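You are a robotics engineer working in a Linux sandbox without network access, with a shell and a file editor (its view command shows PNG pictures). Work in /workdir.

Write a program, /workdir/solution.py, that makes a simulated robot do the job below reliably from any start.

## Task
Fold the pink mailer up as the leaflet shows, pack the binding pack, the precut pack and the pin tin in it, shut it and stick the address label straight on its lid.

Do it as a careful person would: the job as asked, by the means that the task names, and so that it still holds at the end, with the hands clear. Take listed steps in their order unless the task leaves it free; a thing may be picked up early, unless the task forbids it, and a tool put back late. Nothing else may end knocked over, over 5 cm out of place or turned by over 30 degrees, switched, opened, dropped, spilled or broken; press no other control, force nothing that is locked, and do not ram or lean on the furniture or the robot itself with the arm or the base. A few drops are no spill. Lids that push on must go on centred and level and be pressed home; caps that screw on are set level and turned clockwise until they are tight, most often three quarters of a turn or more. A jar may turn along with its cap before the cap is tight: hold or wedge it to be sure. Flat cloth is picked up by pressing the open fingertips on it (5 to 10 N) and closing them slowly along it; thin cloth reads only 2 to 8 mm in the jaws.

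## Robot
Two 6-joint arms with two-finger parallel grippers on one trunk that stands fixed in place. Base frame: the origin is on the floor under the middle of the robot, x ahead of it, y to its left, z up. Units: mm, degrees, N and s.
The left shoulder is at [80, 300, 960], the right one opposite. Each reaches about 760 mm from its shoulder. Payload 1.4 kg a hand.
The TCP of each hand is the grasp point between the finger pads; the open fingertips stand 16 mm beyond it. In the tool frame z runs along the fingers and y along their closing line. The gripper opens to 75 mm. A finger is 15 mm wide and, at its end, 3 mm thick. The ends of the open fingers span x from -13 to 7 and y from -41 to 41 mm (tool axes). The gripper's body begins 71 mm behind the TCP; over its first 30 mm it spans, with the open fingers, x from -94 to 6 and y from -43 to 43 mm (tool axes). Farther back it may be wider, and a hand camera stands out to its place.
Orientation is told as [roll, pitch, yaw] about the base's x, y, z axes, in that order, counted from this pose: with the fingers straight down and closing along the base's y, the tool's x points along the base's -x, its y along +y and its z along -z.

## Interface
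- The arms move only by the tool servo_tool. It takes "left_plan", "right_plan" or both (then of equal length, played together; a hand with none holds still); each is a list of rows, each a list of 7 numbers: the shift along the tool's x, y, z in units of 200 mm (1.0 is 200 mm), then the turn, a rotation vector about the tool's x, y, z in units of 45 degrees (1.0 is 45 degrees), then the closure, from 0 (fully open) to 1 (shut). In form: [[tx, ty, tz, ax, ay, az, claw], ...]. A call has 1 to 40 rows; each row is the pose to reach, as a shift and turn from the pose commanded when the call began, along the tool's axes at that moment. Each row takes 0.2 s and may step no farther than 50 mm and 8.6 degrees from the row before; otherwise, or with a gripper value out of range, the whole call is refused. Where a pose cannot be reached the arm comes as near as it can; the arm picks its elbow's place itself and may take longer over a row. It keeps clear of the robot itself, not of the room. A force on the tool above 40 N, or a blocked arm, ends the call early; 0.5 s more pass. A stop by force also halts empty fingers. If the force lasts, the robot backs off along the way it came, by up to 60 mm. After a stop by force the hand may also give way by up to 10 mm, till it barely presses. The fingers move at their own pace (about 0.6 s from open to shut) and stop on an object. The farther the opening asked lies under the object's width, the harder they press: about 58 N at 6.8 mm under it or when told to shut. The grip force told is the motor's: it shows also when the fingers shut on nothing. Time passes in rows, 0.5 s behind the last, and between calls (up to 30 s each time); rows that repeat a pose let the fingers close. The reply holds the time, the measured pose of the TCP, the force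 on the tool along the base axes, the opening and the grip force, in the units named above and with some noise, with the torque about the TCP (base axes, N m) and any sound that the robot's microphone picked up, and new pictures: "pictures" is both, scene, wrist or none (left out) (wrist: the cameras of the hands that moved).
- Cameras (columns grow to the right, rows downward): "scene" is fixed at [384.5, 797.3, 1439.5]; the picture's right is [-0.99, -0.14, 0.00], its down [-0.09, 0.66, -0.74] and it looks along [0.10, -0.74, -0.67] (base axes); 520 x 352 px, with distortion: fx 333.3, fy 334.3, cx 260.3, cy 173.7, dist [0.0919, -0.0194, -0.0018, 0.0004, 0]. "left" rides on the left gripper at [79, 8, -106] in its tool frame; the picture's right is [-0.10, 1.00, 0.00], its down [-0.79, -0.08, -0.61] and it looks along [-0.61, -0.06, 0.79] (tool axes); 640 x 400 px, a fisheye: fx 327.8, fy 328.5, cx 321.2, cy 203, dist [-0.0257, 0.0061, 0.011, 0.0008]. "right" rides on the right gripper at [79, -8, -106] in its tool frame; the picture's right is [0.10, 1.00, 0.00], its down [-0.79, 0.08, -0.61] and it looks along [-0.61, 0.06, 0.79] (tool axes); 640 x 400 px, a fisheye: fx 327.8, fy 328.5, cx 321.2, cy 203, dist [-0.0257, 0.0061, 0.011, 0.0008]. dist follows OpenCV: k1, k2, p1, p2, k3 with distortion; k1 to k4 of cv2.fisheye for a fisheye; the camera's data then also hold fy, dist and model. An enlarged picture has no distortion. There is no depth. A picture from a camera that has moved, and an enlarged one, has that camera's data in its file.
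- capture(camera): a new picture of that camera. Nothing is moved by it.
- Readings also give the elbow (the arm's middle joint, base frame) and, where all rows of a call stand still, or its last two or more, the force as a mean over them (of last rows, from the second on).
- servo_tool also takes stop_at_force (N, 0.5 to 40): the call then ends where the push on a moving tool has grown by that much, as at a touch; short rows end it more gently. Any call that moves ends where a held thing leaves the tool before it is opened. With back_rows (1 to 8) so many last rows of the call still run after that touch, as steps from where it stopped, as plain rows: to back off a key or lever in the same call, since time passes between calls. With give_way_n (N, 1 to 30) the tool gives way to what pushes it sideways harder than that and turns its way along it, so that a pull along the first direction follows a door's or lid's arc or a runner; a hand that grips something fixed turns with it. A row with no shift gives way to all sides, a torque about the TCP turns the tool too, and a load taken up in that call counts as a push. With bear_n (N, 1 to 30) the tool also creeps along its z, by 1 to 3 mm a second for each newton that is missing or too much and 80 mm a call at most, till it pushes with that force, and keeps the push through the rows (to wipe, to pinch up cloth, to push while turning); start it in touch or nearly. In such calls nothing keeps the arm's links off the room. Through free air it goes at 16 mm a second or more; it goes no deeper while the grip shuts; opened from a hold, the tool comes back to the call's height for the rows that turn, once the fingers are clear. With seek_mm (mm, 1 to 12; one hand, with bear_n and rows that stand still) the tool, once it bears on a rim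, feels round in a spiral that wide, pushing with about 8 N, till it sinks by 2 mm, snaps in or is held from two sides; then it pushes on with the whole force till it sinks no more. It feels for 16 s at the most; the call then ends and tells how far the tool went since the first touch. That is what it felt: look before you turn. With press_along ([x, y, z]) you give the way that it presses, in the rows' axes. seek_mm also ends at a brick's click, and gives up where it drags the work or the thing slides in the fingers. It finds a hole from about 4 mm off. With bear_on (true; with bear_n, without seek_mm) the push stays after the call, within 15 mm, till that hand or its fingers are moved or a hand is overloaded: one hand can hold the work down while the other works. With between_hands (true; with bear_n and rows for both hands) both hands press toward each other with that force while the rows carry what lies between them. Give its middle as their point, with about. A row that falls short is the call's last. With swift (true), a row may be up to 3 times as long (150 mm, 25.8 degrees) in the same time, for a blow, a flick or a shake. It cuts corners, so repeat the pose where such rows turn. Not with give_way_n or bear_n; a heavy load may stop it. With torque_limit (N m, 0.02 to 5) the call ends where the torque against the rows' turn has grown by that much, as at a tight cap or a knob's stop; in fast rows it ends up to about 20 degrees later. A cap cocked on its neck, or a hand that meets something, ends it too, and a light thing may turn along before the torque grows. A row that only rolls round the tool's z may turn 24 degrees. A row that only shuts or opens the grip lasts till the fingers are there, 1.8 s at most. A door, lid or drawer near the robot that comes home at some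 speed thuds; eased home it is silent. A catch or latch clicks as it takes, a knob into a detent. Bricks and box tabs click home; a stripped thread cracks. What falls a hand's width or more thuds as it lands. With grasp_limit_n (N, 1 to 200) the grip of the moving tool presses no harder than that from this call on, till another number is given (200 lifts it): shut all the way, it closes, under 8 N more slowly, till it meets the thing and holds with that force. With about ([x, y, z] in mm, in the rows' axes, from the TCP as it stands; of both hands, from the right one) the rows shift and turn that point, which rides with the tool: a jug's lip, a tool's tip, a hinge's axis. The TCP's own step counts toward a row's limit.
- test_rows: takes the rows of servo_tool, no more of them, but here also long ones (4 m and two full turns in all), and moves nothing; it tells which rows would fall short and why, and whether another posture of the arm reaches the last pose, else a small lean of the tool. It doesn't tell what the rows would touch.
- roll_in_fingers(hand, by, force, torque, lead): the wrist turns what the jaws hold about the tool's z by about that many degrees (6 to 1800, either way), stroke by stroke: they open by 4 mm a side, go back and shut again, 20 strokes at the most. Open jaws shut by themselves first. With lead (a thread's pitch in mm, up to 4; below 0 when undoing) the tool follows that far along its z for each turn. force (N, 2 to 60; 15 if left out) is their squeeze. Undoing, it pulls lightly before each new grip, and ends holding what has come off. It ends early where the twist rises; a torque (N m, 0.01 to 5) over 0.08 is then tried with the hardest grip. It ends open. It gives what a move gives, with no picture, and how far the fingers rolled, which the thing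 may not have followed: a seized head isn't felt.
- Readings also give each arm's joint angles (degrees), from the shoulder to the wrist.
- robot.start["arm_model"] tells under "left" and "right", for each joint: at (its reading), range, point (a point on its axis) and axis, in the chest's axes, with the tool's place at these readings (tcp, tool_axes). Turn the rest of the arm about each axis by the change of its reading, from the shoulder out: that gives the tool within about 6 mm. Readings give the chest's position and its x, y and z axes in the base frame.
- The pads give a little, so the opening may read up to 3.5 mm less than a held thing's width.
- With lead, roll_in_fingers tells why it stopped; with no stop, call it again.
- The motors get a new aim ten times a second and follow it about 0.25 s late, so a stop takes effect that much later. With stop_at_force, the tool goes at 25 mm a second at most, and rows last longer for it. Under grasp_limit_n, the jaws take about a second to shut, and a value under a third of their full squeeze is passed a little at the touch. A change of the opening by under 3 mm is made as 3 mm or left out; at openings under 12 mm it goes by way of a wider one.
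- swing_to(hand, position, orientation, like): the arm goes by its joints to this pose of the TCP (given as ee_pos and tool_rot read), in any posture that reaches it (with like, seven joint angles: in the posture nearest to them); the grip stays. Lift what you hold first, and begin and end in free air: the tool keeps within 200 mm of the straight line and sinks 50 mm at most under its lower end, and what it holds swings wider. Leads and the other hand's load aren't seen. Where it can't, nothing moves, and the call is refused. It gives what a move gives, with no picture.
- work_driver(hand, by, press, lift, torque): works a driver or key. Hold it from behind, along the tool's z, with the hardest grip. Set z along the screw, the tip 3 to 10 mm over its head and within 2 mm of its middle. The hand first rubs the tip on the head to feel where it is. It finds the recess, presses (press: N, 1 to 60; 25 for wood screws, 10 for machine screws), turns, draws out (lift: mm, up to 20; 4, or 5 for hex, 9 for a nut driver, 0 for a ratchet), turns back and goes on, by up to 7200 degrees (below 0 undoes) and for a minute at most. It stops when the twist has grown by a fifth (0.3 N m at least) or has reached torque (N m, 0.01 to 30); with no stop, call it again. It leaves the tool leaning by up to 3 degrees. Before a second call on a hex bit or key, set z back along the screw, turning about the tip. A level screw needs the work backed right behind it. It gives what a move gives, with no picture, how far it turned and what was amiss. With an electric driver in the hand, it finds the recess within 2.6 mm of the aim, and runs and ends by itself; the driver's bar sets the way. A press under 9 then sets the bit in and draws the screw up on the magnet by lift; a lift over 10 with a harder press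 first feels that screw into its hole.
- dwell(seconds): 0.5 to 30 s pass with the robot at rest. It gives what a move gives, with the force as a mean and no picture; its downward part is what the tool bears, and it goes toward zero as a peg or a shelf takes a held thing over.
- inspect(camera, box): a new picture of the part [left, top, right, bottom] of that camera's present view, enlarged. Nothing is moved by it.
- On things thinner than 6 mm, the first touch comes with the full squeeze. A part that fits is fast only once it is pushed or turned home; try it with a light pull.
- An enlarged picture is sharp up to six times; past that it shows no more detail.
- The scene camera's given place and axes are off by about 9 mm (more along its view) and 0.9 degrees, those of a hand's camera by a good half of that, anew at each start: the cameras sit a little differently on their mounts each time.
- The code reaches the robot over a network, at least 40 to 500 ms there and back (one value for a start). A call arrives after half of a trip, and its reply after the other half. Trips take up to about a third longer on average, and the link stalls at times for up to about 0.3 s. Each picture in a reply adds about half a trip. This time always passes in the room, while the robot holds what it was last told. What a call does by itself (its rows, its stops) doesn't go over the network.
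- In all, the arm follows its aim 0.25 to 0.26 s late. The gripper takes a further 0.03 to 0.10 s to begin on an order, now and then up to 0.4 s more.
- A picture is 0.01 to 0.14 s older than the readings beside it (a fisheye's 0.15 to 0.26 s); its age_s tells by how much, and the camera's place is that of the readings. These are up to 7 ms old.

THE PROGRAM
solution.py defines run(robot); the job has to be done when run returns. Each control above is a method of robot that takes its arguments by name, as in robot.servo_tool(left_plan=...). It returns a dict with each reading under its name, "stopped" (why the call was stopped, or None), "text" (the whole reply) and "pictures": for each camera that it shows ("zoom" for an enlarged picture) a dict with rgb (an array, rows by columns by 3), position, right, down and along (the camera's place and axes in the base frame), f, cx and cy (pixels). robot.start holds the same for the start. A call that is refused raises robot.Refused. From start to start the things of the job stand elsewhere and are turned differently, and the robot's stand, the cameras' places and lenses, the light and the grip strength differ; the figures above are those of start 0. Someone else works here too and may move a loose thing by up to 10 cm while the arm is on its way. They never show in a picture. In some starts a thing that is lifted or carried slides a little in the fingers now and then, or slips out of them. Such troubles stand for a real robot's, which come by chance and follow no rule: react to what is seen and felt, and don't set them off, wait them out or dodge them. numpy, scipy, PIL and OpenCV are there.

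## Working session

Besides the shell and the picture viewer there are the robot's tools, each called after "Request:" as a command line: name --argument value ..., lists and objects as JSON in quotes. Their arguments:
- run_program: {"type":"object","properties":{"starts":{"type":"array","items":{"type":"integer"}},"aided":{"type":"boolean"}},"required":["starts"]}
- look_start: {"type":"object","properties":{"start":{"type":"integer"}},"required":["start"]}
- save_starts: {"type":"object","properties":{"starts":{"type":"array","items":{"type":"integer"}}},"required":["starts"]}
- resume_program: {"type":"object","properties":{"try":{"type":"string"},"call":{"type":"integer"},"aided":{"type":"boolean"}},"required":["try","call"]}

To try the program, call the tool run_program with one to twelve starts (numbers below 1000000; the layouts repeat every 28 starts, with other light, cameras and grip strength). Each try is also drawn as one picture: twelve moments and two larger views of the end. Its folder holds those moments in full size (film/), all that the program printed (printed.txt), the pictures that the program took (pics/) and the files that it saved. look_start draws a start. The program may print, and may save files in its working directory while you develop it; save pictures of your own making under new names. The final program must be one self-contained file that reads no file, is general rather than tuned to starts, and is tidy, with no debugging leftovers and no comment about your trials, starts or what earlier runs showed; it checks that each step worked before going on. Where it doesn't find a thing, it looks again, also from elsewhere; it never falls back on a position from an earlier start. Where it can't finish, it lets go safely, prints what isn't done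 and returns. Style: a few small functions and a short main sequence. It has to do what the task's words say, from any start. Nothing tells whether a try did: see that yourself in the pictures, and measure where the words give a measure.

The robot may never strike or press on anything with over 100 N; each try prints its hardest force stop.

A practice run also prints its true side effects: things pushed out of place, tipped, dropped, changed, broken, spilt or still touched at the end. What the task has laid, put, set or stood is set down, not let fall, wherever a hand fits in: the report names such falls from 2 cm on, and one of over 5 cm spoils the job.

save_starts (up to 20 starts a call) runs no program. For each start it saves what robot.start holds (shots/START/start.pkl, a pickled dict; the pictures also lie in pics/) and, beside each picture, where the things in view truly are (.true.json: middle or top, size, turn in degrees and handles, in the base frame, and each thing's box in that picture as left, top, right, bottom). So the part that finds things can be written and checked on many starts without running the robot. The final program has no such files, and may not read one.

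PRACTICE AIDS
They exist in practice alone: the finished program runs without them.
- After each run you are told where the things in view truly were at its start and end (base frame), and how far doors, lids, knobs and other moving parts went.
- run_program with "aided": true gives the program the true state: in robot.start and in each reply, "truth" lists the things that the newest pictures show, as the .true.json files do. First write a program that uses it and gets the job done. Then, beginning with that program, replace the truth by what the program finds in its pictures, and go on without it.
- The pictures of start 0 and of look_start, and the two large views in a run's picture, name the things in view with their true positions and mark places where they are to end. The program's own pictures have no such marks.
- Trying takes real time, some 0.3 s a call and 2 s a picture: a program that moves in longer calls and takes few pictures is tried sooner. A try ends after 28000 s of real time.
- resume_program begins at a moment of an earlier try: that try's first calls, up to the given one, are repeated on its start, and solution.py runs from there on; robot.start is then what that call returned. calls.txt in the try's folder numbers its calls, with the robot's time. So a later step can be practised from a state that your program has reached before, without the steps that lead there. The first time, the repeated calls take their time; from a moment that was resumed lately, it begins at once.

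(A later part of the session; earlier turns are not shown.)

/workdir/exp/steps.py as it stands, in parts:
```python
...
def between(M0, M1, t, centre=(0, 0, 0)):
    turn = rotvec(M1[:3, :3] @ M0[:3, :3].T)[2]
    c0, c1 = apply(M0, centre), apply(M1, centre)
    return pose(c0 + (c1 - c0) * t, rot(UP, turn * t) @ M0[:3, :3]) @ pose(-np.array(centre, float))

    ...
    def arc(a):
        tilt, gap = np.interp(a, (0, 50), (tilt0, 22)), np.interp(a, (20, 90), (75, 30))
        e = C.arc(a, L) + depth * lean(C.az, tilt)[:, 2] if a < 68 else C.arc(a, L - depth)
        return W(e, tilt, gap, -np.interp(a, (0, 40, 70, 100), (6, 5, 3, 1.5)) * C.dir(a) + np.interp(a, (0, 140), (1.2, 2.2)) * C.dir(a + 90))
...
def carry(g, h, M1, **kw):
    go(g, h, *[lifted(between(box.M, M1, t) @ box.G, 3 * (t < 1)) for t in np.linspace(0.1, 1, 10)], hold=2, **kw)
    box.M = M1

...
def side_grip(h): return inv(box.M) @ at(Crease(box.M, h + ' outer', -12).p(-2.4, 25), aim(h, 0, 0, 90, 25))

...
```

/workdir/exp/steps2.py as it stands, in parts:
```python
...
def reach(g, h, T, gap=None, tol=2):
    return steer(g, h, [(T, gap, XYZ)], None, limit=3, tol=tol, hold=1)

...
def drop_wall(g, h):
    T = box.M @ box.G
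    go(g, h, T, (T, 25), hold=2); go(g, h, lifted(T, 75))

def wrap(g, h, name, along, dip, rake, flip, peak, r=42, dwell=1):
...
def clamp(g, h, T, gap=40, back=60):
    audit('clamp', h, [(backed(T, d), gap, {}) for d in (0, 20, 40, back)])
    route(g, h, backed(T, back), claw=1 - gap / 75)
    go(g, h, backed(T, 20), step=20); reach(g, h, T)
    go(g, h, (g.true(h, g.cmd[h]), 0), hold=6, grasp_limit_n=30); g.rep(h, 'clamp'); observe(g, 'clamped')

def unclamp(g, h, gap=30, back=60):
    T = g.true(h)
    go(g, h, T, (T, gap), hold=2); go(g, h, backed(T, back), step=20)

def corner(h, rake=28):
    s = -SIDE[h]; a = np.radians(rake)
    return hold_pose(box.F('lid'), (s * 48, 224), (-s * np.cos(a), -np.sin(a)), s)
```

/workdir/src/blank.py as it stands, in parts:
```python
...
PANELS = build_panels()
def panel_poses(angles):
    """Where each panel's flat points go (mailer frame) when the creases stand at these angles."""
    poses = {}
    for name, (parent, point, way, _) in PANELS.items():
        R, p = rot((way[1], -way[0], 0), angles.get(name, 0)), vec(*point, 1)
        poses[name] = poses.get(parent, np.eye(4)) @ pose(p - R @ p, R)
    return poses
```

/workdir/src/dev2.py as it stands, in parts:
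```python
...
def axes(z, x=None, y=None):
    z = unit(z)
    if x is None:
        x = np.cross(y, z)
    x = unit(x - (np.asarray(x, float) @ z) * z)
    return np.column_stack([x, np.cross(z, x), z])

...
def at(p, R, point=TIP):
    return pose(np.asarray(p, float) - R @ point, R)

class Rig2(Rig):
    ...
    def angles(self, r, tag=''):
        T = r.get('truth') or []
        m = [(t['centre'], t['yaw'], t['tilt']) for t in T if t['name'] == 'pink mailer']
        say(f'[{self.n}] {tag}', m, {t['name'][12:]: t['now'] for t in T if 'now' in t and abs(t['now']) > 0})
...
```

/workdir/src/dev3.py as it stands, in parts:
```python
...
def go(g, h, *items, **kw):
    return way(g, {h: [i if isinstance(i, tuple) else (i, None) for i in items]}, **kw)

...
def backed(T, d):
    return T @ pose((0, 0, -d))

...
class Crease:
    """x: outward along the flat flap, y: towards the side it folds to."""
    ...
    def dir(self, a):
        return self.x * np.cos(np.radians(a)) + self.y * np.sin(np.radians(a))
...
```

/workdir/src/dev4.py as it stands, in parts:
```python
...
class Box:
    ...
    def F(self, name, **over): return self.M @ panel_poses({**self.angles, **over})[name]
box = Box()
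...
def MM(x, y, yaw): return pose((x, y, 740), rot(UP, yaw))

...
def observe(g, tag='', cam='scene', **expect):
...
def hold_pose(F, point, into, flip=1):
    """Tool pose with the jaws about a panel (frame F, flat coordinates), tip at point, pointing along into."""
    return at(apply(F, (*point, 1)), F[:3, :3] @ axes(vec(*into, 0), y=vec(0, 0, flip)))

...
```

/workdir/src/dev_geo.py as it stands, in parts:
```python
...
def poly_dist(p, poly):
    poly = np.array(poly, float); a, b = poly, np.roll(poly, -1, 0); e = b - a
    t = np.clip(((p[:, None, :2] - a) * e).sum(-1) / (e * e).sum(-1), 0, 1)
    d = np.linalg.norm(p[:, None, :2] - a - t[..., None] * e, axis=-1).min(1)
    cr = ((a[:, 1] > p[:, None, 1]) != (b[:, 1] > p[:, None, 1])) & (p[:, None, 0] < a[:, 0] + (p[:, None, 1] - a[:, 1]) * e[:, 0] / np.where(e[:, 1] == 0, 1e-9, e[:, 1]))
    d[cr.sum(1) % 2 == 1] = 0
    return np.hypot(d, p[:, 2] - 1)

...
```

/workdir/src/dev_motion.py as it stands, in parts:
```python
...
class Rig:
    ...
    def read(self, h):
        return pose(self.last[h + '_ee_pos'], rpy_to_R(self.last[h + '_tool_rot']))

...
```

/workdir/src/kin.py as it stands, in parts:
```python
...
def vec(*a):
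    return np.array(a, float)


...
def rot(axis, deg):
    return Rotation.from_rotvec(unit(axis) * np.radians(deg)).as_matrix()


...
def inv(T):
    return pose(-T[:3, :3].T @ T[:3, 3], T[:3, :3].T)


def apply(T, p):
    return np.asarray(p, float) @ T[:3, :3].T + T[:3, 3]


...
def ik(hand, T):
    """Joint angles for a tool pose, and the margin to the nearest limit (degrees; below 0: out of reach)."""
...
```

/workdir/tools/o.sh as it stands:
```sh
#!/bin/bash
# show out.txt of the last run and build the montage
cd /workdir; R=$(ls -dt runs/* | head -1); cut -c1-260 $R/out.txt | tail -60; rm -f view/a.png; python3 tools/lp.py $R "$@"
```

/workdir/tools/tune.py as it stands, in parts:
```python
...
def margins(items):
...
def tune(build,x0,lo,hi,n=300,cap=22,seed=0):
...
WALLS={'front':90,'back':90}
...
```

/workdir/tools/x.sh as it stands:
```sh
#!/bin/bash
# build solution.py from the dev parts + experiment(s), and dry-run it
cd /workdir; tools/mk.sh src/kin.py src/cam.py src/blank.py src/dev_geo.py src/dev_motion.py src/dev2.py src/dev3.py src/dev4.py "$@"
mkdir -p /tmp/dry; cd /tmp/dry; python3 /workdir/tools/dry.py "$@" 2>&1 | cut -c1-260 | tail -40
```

```bash
cd /workdir && cat > /tmp/t2.py <<'E'
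exec(open('/workdir/tools/tune.py').read())
exec(open('/workdir/exp/steps2.py').read())
for M in (MM(420,0,-90),MM(390,0,-90)):
 for lid in (-10,0):
  box.M=M;box.angles={**WALLS,'lid':lid};print('M',M[:2,3],round(box.yaw),lid,'holder',int(ik('left',corner('left'))[1]),int(ik('left',backed(corner('left'),60))[1]))
  C=Crease(M,'right wing',190,box.angles)
  for dip in (0,15):
    row=[]
    for rake in (-30,-20,-10,0,10,20):
        R=axes(-C.dir(dip),y=C.dir(dip+90))@rot((0,1,0),rake);out=[]
        for a,r in ((-25,87),(0,42),(45,42),(90,42),(125,42),(156,42)):
            p=C.arc(a,r,3);gap=float(np.clip((p-C.o)@C.dir(dip+90)+1+np.interp(a,(dip+100,156),(28,0)),20,74))
            out.append(dict(h='right',T=at(p,R,vec(1,gap/2,18)),gap=gap,M=M,angles={**box.angles,'right wing':max(a,0)},skip=['right wing','lid'],other=corner('left')))
        m=margins(out);k=min(m,key=m.get);row.append(f'{rake}:{k}{m[k]:.0f}')
    print('  dip',dip,row)
E
python3 /tmp/t2.py
```

```text
M [420.   0.] -90 -10 holder 26 17
  dip 0 ['-30:ik4-66', '-20:ik4-65', '-10:ik4-65', '0:ik4-73', '10:ik4-18', '20:ik4-1']
  dip 15 ['-30:ik4-60', '-20:ik4-49', '-10:ik4-25', '0:ik58', '10:tuck1', '20:tuck1']
M [420.   0.] -90 0 holder 29 26
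  dip 0 ['-30:ik4-73', '-20:ik4-74', '-10:ik4-76', '0:ik4-74', '10:tuck0', '20:tuck0']
  dip 15 ['-30:ik4-69', '-20:ik4-60', '-10:ik4-41', '0:ik45', '10:tuck1', '20:tuck1']
M [390.   0.] -90 -10 holder 26 24
  dip 0 ['-30:ik4-73', '-20:ik4-73', '-10:ik4-78', '0:ik4-72', '10:ik4-5', '20:tuck0']
  dip 15 ['-30:ik4-67', '-20:ik4-55', '-10:ik4-32', '0:ik57', '10:tuck1', '20:tuck1']
M [390.   0.] -90 0 holder 29 27
  dip 0 ['-30:ik4-81', '-20:ik4-82', '-10:ik4-87', '0:ik6-62', '10:tuck0', '20:tuck0']
  dip 15 ['-30:ik4-76', '-20:ik4-67', '-10:ik4-48', '0:ik4-0', '10:tuck1', '20:tuck1']
```

```bash
cd /workdir && cat > /tmp/t2.py <<'E'
exec(open('/workdir/tools/tune.py').read())
exec(open('/workdir/exp/steps2.py').read())
for M in (MM(420,0,-90),):
 for lid in (-10,):
  box.M=M;box.angles={**WALLS,'lid':lid};print('M',M[:2,3],round(box.yaw),lid)
  C=Crease(M,'right wing',190,box.angles)
  for flip,rakes in ((1,(10,20,30,40)),(-1,(-20,-30,-40,-50))):
   for dip in (-10,0,15,25):
    row=[]
    for rake in rakes:
        R=axes(-C.dir(dip),y=flip*C.dir(dip+90))@rot((0,1,0),rake);out=[]
        for a,r in ((-25,87),(0,42),(45,42),(90,42),(125,42),(156,42)):
            p=C.arc(a,r,3);gap=float(np.clip((p-C.o)@C.dir(dip+90)+1+np.interp(a,(dip+100,156),(28,0)),20,74))
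            out.append(dict(h='right',T=at(p,R,vec(1,flip*gap/2,18)),gap=gap,M=M,angles={**box.angles,'right wing':max(a,0)},skip=['right wing','lid','tuck'],other=corner('left')))
        m=margins(out);k=min(m,key=m.get)
        plate=apply(inv(box.F('tuck'))@out[-1]['T'],[(x,y,-58) for x in range(-96,7,6) for y in range(-43,44,4)])
        row.append(f'{rake}:{k} {m[k]:.0f} pl{poly_dist(plate,PANELS["tuck"][3]).min():.0f}')
    print('  flip',flip,'dip',dip,row, R[2,2].round(2))
E
python3 /tmp/t2.py
```

```text
M [420.   0.] -90 -10
  flip 1 dip -10 ['10:ik4 -50 pl27', '20:ik4 -33 pl14', '30:ik4 -24 pl3', '40:ik4 -19 pl0'] -0.61
  flip 1 dip 0 ['10:ik4 -18 pl29', '20:ik4 -1 pl17', '30:ik4 2 pl5', '40:ik4 -1 pl2'] -0.63
  flip 1 dip 15 ['10:ik5 13 pl36', '20:ik5 22 pl23', '30:ik5 31 pl11', '40:ik4 24 pl0'] -0.67
  flip 1 dip 25 ['10:ik5 22 pl41', '20:ik5 29 pl28', '30:ik5 37 pl15', '40:ik5 38 pl3'] -0.69
  flip -1 dip -10 ['-20:ik4 -30 pl37', '-30:ik4 -22 pl27', '-40:ik4 -18 pl19', '-50:ik4 -16 pl9'] -0.74
  flip -1 dip 0 ['-20:ik6 3 pl39', '-30:ik4 7 pl30', '-40:ik4 7 pl22', '-50:ik4 5 pl12'] -0.75
  flip -1 dip 15 ['-20:ik6 -28 pl45', '-30:ik6 -17 pl37', '-40:ik6 -12 pl28', '-50:ik6 -9 pl18'] -0.78
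  flip -1 dip 25 ['-20:ik6 -40 pl50', '-30:ik6 -31 pl42', '-40:ik6 -25 pl33', '-50:ik6 -21 pl24'] -0.8
```

```bash
cd /workdir && cat >> exp/steps2.py <<'E'

def swing_lid(g, h, T, keys, **kw):
    """keys: (mailer pose, lid angle); T is the clamp's pose now."""
    G = inv(box.F('lid')) @ T; path = []; M0, l0 = box.M, box.angles['lid']
    for M, l in keys:
        path += [between(M0, M, t) @ panel_poses({**box.angles, 'lid': l0 + (l - l0) * t})['lid'] @ G for t in np.linspace(0.2, 1, 5)]
        M0, l0 = M, l
    go(g, h, *path, step=15, hold=1); reach(g, h, path[-1], tol=3)
    box.M = M0; box.angles['lid'] = l0
    return path[-1]
E
cat > exp/e27.py <<'E'
RESUME = (50, 445)
def main(g):
    box.G = side_grip('left'); carry(g, 'left', MM(400, 0, -60)); drop_wall(g, 'left'); observe(g, 'carried')
    T = corner('left'); clamp(g, 'left', T); M = MM(420, 0, -90)
    swing_lid(g, 'left', T, [(box.M, -10), (M, 25), (M, -10)]); observe(g, 'raised')
    wrap(g, 'right', 'right wing', 190, 20, 22, 1, 156)
    unclamp(g, 'left'); observe(g, 'free')
    clamp(g, 'right', corner('right'))
    wrap(g, 'left', 'left wing', 190, 20, 22, 1, 156)
E
tools/x.sh exp/steps.py exp/steps2.py exp/e27.py
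```

```text
   audit clamp left {}
   audit right wing right {'right wing': (4, 4)}
   audit right wing right {'right wing': (0, 0), 'lid': (0, 0), 'tuck': (6, 1)}
   audit clamp right {}
   audit left wing left {'left wing': (4, 3)}
   audit left wing left {'left wing': (0, 0), 'lid': (0, 0), 'tuck': (6, 1)}
   !! [480] line [9, 75, 33] left ik 3 q=[  7.  29.  59.  85.  28. -76.]
```

Request:
resume_program --try "050_start19" --call 445 --aided true

```text
start 19: the program ran to its end; ended at 995 s after 68 calls; force stops 0; side effects: swap box lid is still touched; swap box flap is still touched; picture: runs/051_start19/film.png
truly, at the start (base frame, mm): pink mailer middle [411.0, 90.0, 741.0], turned -89.0 degrees; binding pack middle [485.0, -311.0, 748.0], turned 176.0 degrees; pink mailer inside top [415.0, 90.0, 742.0], turned -89.0 degrees; precut pack middle [427.0, 412.0, 748.0], turned -58.0 degrees; pin tin middle [625.0, 305.0, 748.0], turned 48.0 degrees; address label middle [595.0, -123.0, 815.0], turned -109.0 degrees; pink mailer left front ear middle [321.0, 205.0, 741.0], turned to -0.0 degrees (shut 90.0, open 0.0); pink mailer right front ear middle [324.0, -28.0, 741.0], turned to -0.0 degrees (shut 90.0, open 0.0); pink mailer left outer wall middle [409.0, 214.0, 741.0], turned to -0.0 degrees (shut 90.0, open 0.0); pink mailer left wall top middle [409.0, 247.0, 741.0], turned to 0.0 degrees (shut 90.0, open 0.0); pink mailer right wall top middle [413.0, -68.0, 741.0], turned to 0.0 degrees (shut 90.0, open 0.0); pink mailer right inner wall middle [413.0, -101.0, 741.0], turned to 0.0 degrees (shut 90.0, open 0.0); pink mailer front wall middle [321.0, 88.0, 741.0], turned to 0.0 degrees (shut 90.0, open 0.0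); pink mailer right outer wall middle [412.0, -35.0, 741.0], turned to -0.0 degrees (shut 90.0, open 0.0); pink mailer left inner wall middle [408.0, 280.0, 741.0], turned to 0.0 degrees (shut 90.0, open 0.0); pink mailer left back ear middle [497.0, 208.0, 741.0], turned to 0.0 degrees (shut 90.0, open 0.0)
truly, at the end (base frame, mm): pink mailer middle [417.0, 1.0, 741.0], turned -91.0 degrees; binding pack middle [425.0, -10.0, 750.0], turned 179.0 degrees; pink mailer inside top [421.0, 1.0, 742.0], turned -91.0 degrees; precut pack middle [418.0, 51.0, 750.0], turned 179.0 degrees; pin tin middle [416.0, -56.0, 750.0], turned 0.0 degrees; address label middle [595.0, -123.0, 815.0], turned -109.0 degrees; pink mailer right lid wing middle [458.0, -84.0, 864.0], turned to 91.4 degrees (shut 90.0, open 0.0); pink mailer tuck flap middle [491.0, 0.0, 945.0], turned to 0.4 degrees (shut 90.0, open 0.0); pink mailer lid middle [482.0, 0.0, 860.0], turned to -5.9 degrees (shut 90.0, open 0.0); pink mailer left lid wing middle [461.0, 82.0, 864.0], turned to 98.1 degrees (shut 90.0, open 0.0); pink mailer left wall top middle [419.0, 92.0, 803.0], turned to 88.0 degrees (shut 90.0, open 0.0); pink mailer right wall top middle [416.0, -90.0, 803.0], turned to 88.5 degrees (shut 90.0, open 0.0); pink mailer left outer wall middle [419.0, 95.0, 772.0], turned to 89.6 degrees (shut 90.0, open 0.0); pink mailer right back ear middle [449.0, -91.0, 771.0], turned to 89.5 degrees (shut 90.0, open 0.0); pink mailer back wall middle [476.0, 0.0, 772.0], turned to 89.7 degrees (shut 90.0, open 0.0); pink mailer right inner wall middle [416.0, -88.0, 773.0], turned to 91.4 degrees (shut 90.0, open 0.0)
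truly, parts that move: pink mailer left front ear turns from 90 (shut) to 0 (open) degrees: -0 at the start, -0 to -0 on the way, -0 at the end; pink mailer right front ear turns from 90 (shut) to 0 (open) degrees: -0 at the start, -0 to -0 on the way, -0 at the end; pink mailer left outer wall turns from 90 (shut) to 0 (open) degrees: -0 at the start, -0 to 89.7 on the way, 89.6 at the end; pink mailer left wall top turns from 90 (shut) to 0 (open) degrees: 0 at the start, 0 to 88.3 on the way, 88 at the end; pink mailer right wall top turns from 90 (shut) to 0 (open) degrees: 0 at the start, 0 to 88.7 on the way, 88.5 at the end; pink mailer right inner wall turns from 90 (shut) to 0 (open) degrees: 0 at the start, 0 to 91.7 on the way, 91.4 at the end; pink mailer front wall turns from 90 (shut) to 0 (open) degrees: 0 at the start, 0 to 89.4 on the way, 89.4 at the end; pink mailer right outer wall turns from 90 (shut) to 0 (open) degrees: -0 at the start, -0 to 89.6 on the way, 89.6 at the end
```

```bash
cd /workdir && tools/o.sh 5 0.38
```

```text
[449] carried [399, -3, 741] -60 tilt 0 lid=-45
[457] clamp left tip [489.8 104.9 875.3] aim [491.4 104.6 873.5] F [1.0, 0.1, 1.0] gap 1.6 []
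[458] clamped [399, -3, 741] -60 tilt 0 lid=-46 e[ 0.1 -0.1  0.5] f[ 0.5 -0.7 -0.4]
[461] raised [422, -1, 741] -90 tilt 0 lid=-10 e[ 0.2  0.7 -0.9] f[ 0.   0.1 -0.1]
[468] right wing 30 [420, 0, 741] -91 tilt 0 lid=-10 rw=25 e[ 2.2 -0. ] f[1.  0.9]
[472] right wing 75 [418, 1, 741] -91 tilt 0 lid=-10 rw=73 e[-3.  -2.4] f[0.9 0. ]
[476] right wing 120 [418, 0, 741] -91 tilt 0 lid=-10 rw=112 e[0.7 0.2] f[ 1.6 -0.3]
[479] right wing 156 [418, 0, 741] -91 tilt 0 lid=-10 rw=151 e[-2.1  1.6] f[0.9 0.1]
[482] free [419, 1, 741] -90 tilt 0 lid=-10 rw=91
[485] free [419, 1, 741] -90 tilt 0 lid=-6 rw=91
[491] clamp right tip [488.5 -47.9 902.9] aim [488.1 -47.3 903.2] F [0.5, 0.3, 0.1] gap 1.6 []
[492] clamped [419, 1, 741] -91 tilt 0 lid=-6 rw=91 e[ 0.2  0.2 -0.5] f[ 0.1  0.3 -0.6]
[499] left wing 30 [417, 1, 741] -90 tilt 0 lw=21 lid=-6 rw=91 e[1.9 1.6] f[0.6 1.1]
[503] left wing 75 [416, 1, 741] -90 tilt 0 lw=73 lid=-6 rw=91 e[-1.4 -2.9] f[ 1.2 -0.2]
[507] left wing 120 [416, 1, 741] -90 tilt 0 lw=122 lid=-6 rw=91 e[0.6 1.1] f[ 1.5 -0.2]
[510] left wing 156 [417, 1, 741] -91 tilt 0 lw=164 lid=-6 rw=91 e[-0.6  4.4] f[1.5 0.6]
[513] free [417, 1, 741] -91 tilt 0 lw=98 lid=-6 rw=91
15 (1115, 456)
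```

View /workdir/view/a.png

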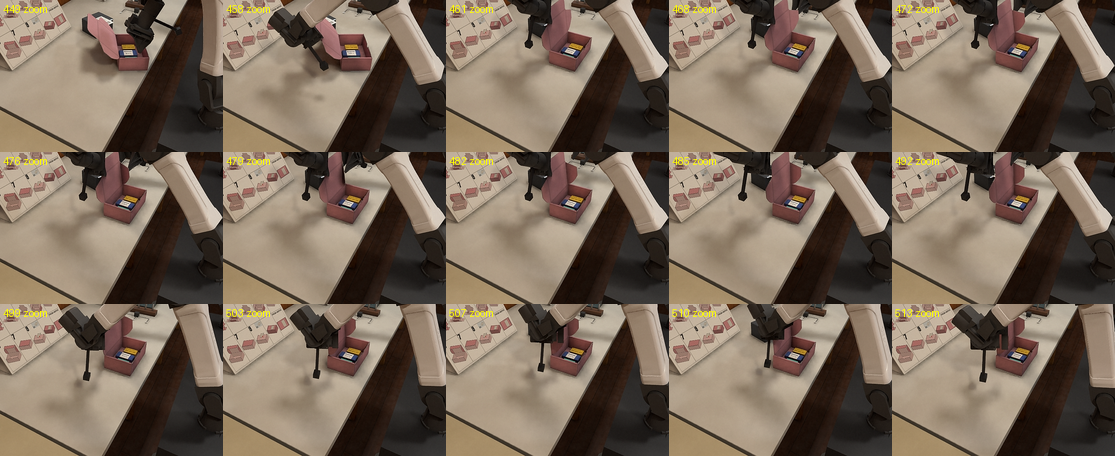

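```bash
cd /workdir
cat > /tmp/t2.py <<'E'
exec(open('/workdir/tools/tune.py').read())
exec(open('/workdir/exp/steps2.py').read())
for M in (MM(420,0,-90),MM(450,0,-95)):
  box.M=M;print('M',M[:2,3],round(box.yaw))
  for SD in (1,-1):
    def build(x):
        rho,lid,u,dip,rake,s,rake2,dip2=x;out=[]
        A={**WALLS,'lid':lid,'left wing':90,'right wing':90}
        H=hold_pose(box.F('left wing',**A),(-85-32,s),(np.cos(np.radians(rho)),-np.sin(np.radians(rho))),-1)
        for l,a,r,d,k,ex in ((lid,-10,42,dip,rake,25),(lid,30,42,dip,rake,25),(lid,70,36,dip,rake,25),(lid,90,33,dip,rake,20),(lid,110,32,dip,rake,0),(35,110,32,(dip+dip2)/2,(rake+rake2)/2,0),(68,110,32,dip2,rake2,0)):
            B={**A,'lid':l,'tuck':max(a,0)};C=Crease(M,'tuck',u,B)
            R=axes(-C.dir(d),y=SD*C.dir(d+90))@rot((0,1,0),k)
            gap=max(r*np.sin(np.radians(a-d))+2+ex+max(0,r*np.cos(np.radians(a-d))*np.tan(np.radians(d))),20)
            T=at(C.arc(a,r,2),R,vec(1,SD*gap/2,18))
            out.append(dict(h='right',T=T,gap=gap,M=M,angles=B,skip=['tuck','lid'],other=H if l==lid else None))
            if l==lid: out.append(dict(h='left',T=H,gap=2,M=M,angles=B,skip=['left wing']))
        return out
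    print(SD,end=' ');tune(build,[5,5,20,-3,-20*SD,175,-20*SD,-25],[-15,-10,0,-15,-35,165,-35,-35],[25,12,45,0,35,185,35,-20],n=70)
E
python3 /tmp/t2.py
```

```text
M [420.   0.] -90
1 [ 12.   3.  42.   0. -35. 180. -20. -20.] 6.8 {'ik4': 12, 'tuck': 8, 'front': 17}
-1 [ 11.   1.  45.  -3.  24. 165.  20. -20.] 1.4 {'ik6': 3, 'ik4': 13, 'tuck': 10, 'right wing': 8, 'front': 17, 'right outer': 18, 'right top': 19, 'right inner': 20, 'right front ear': 20}
M [450.   0.] -95
1 [ 12.   5.  37.  -0. -34. 180. -21. -20.] 5.8 {'ik4': 9, 'tuck': 8, 'front': 17}
-1 [ 14.  -0.  45.  -0.  35. 166.  21. -21.] -1.0 {'ik6': 0, 'tuck': 7, 'right wing': 5, 'front': 17, 'right outer': 17, 'right top': 19, 'right inner': 19, 'right front ear': 19}
```

```bash
cd /workdir && ls && wc -l src/*.py exp/steps*.py tools/*
```

```text
__pycache__
calib1.pkl
calib2.pkl
edges.pkl
exp
pics
runs
shots
solution.py
spheres.pkl
src
start0
tools
view
   38 src/blank.py
   53 src/cam.py
   95 src/dev2.py
  115 src/dev3.py
  113 src/dev4.py
   58 src/dev_geo.py
   94 src/dev_motion.py
   85 src/kin.py
  164 exp/steps.py
  106 exp/steps2.py
   63 exp/steps_old.py
   13 tools/calib1.py
   38 tools/calib2.py
   24 tools/calib3.py
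   11 tools/common.py
   13 tools/design.py
   12 tools/dry.py
   20 tools/edges.py
   50 tools/fit0.py
   23 tools/lp.py
    3 tools/mk.sh
   19 tools/mkcal.py
   15 tools/montage.py
    3 tools/o.sh
   17 tools/plot.py
   21 tools/prof.py
   28 tools/selfcol.py
   37 tools/selfcol2.py
   26 tools/side.py
   19 tools/stiff.py
   16 tools/tops.py
   15 tools/trace.py
   29 tools/tune.py
    4 tools/x.sh
 1440 total
```

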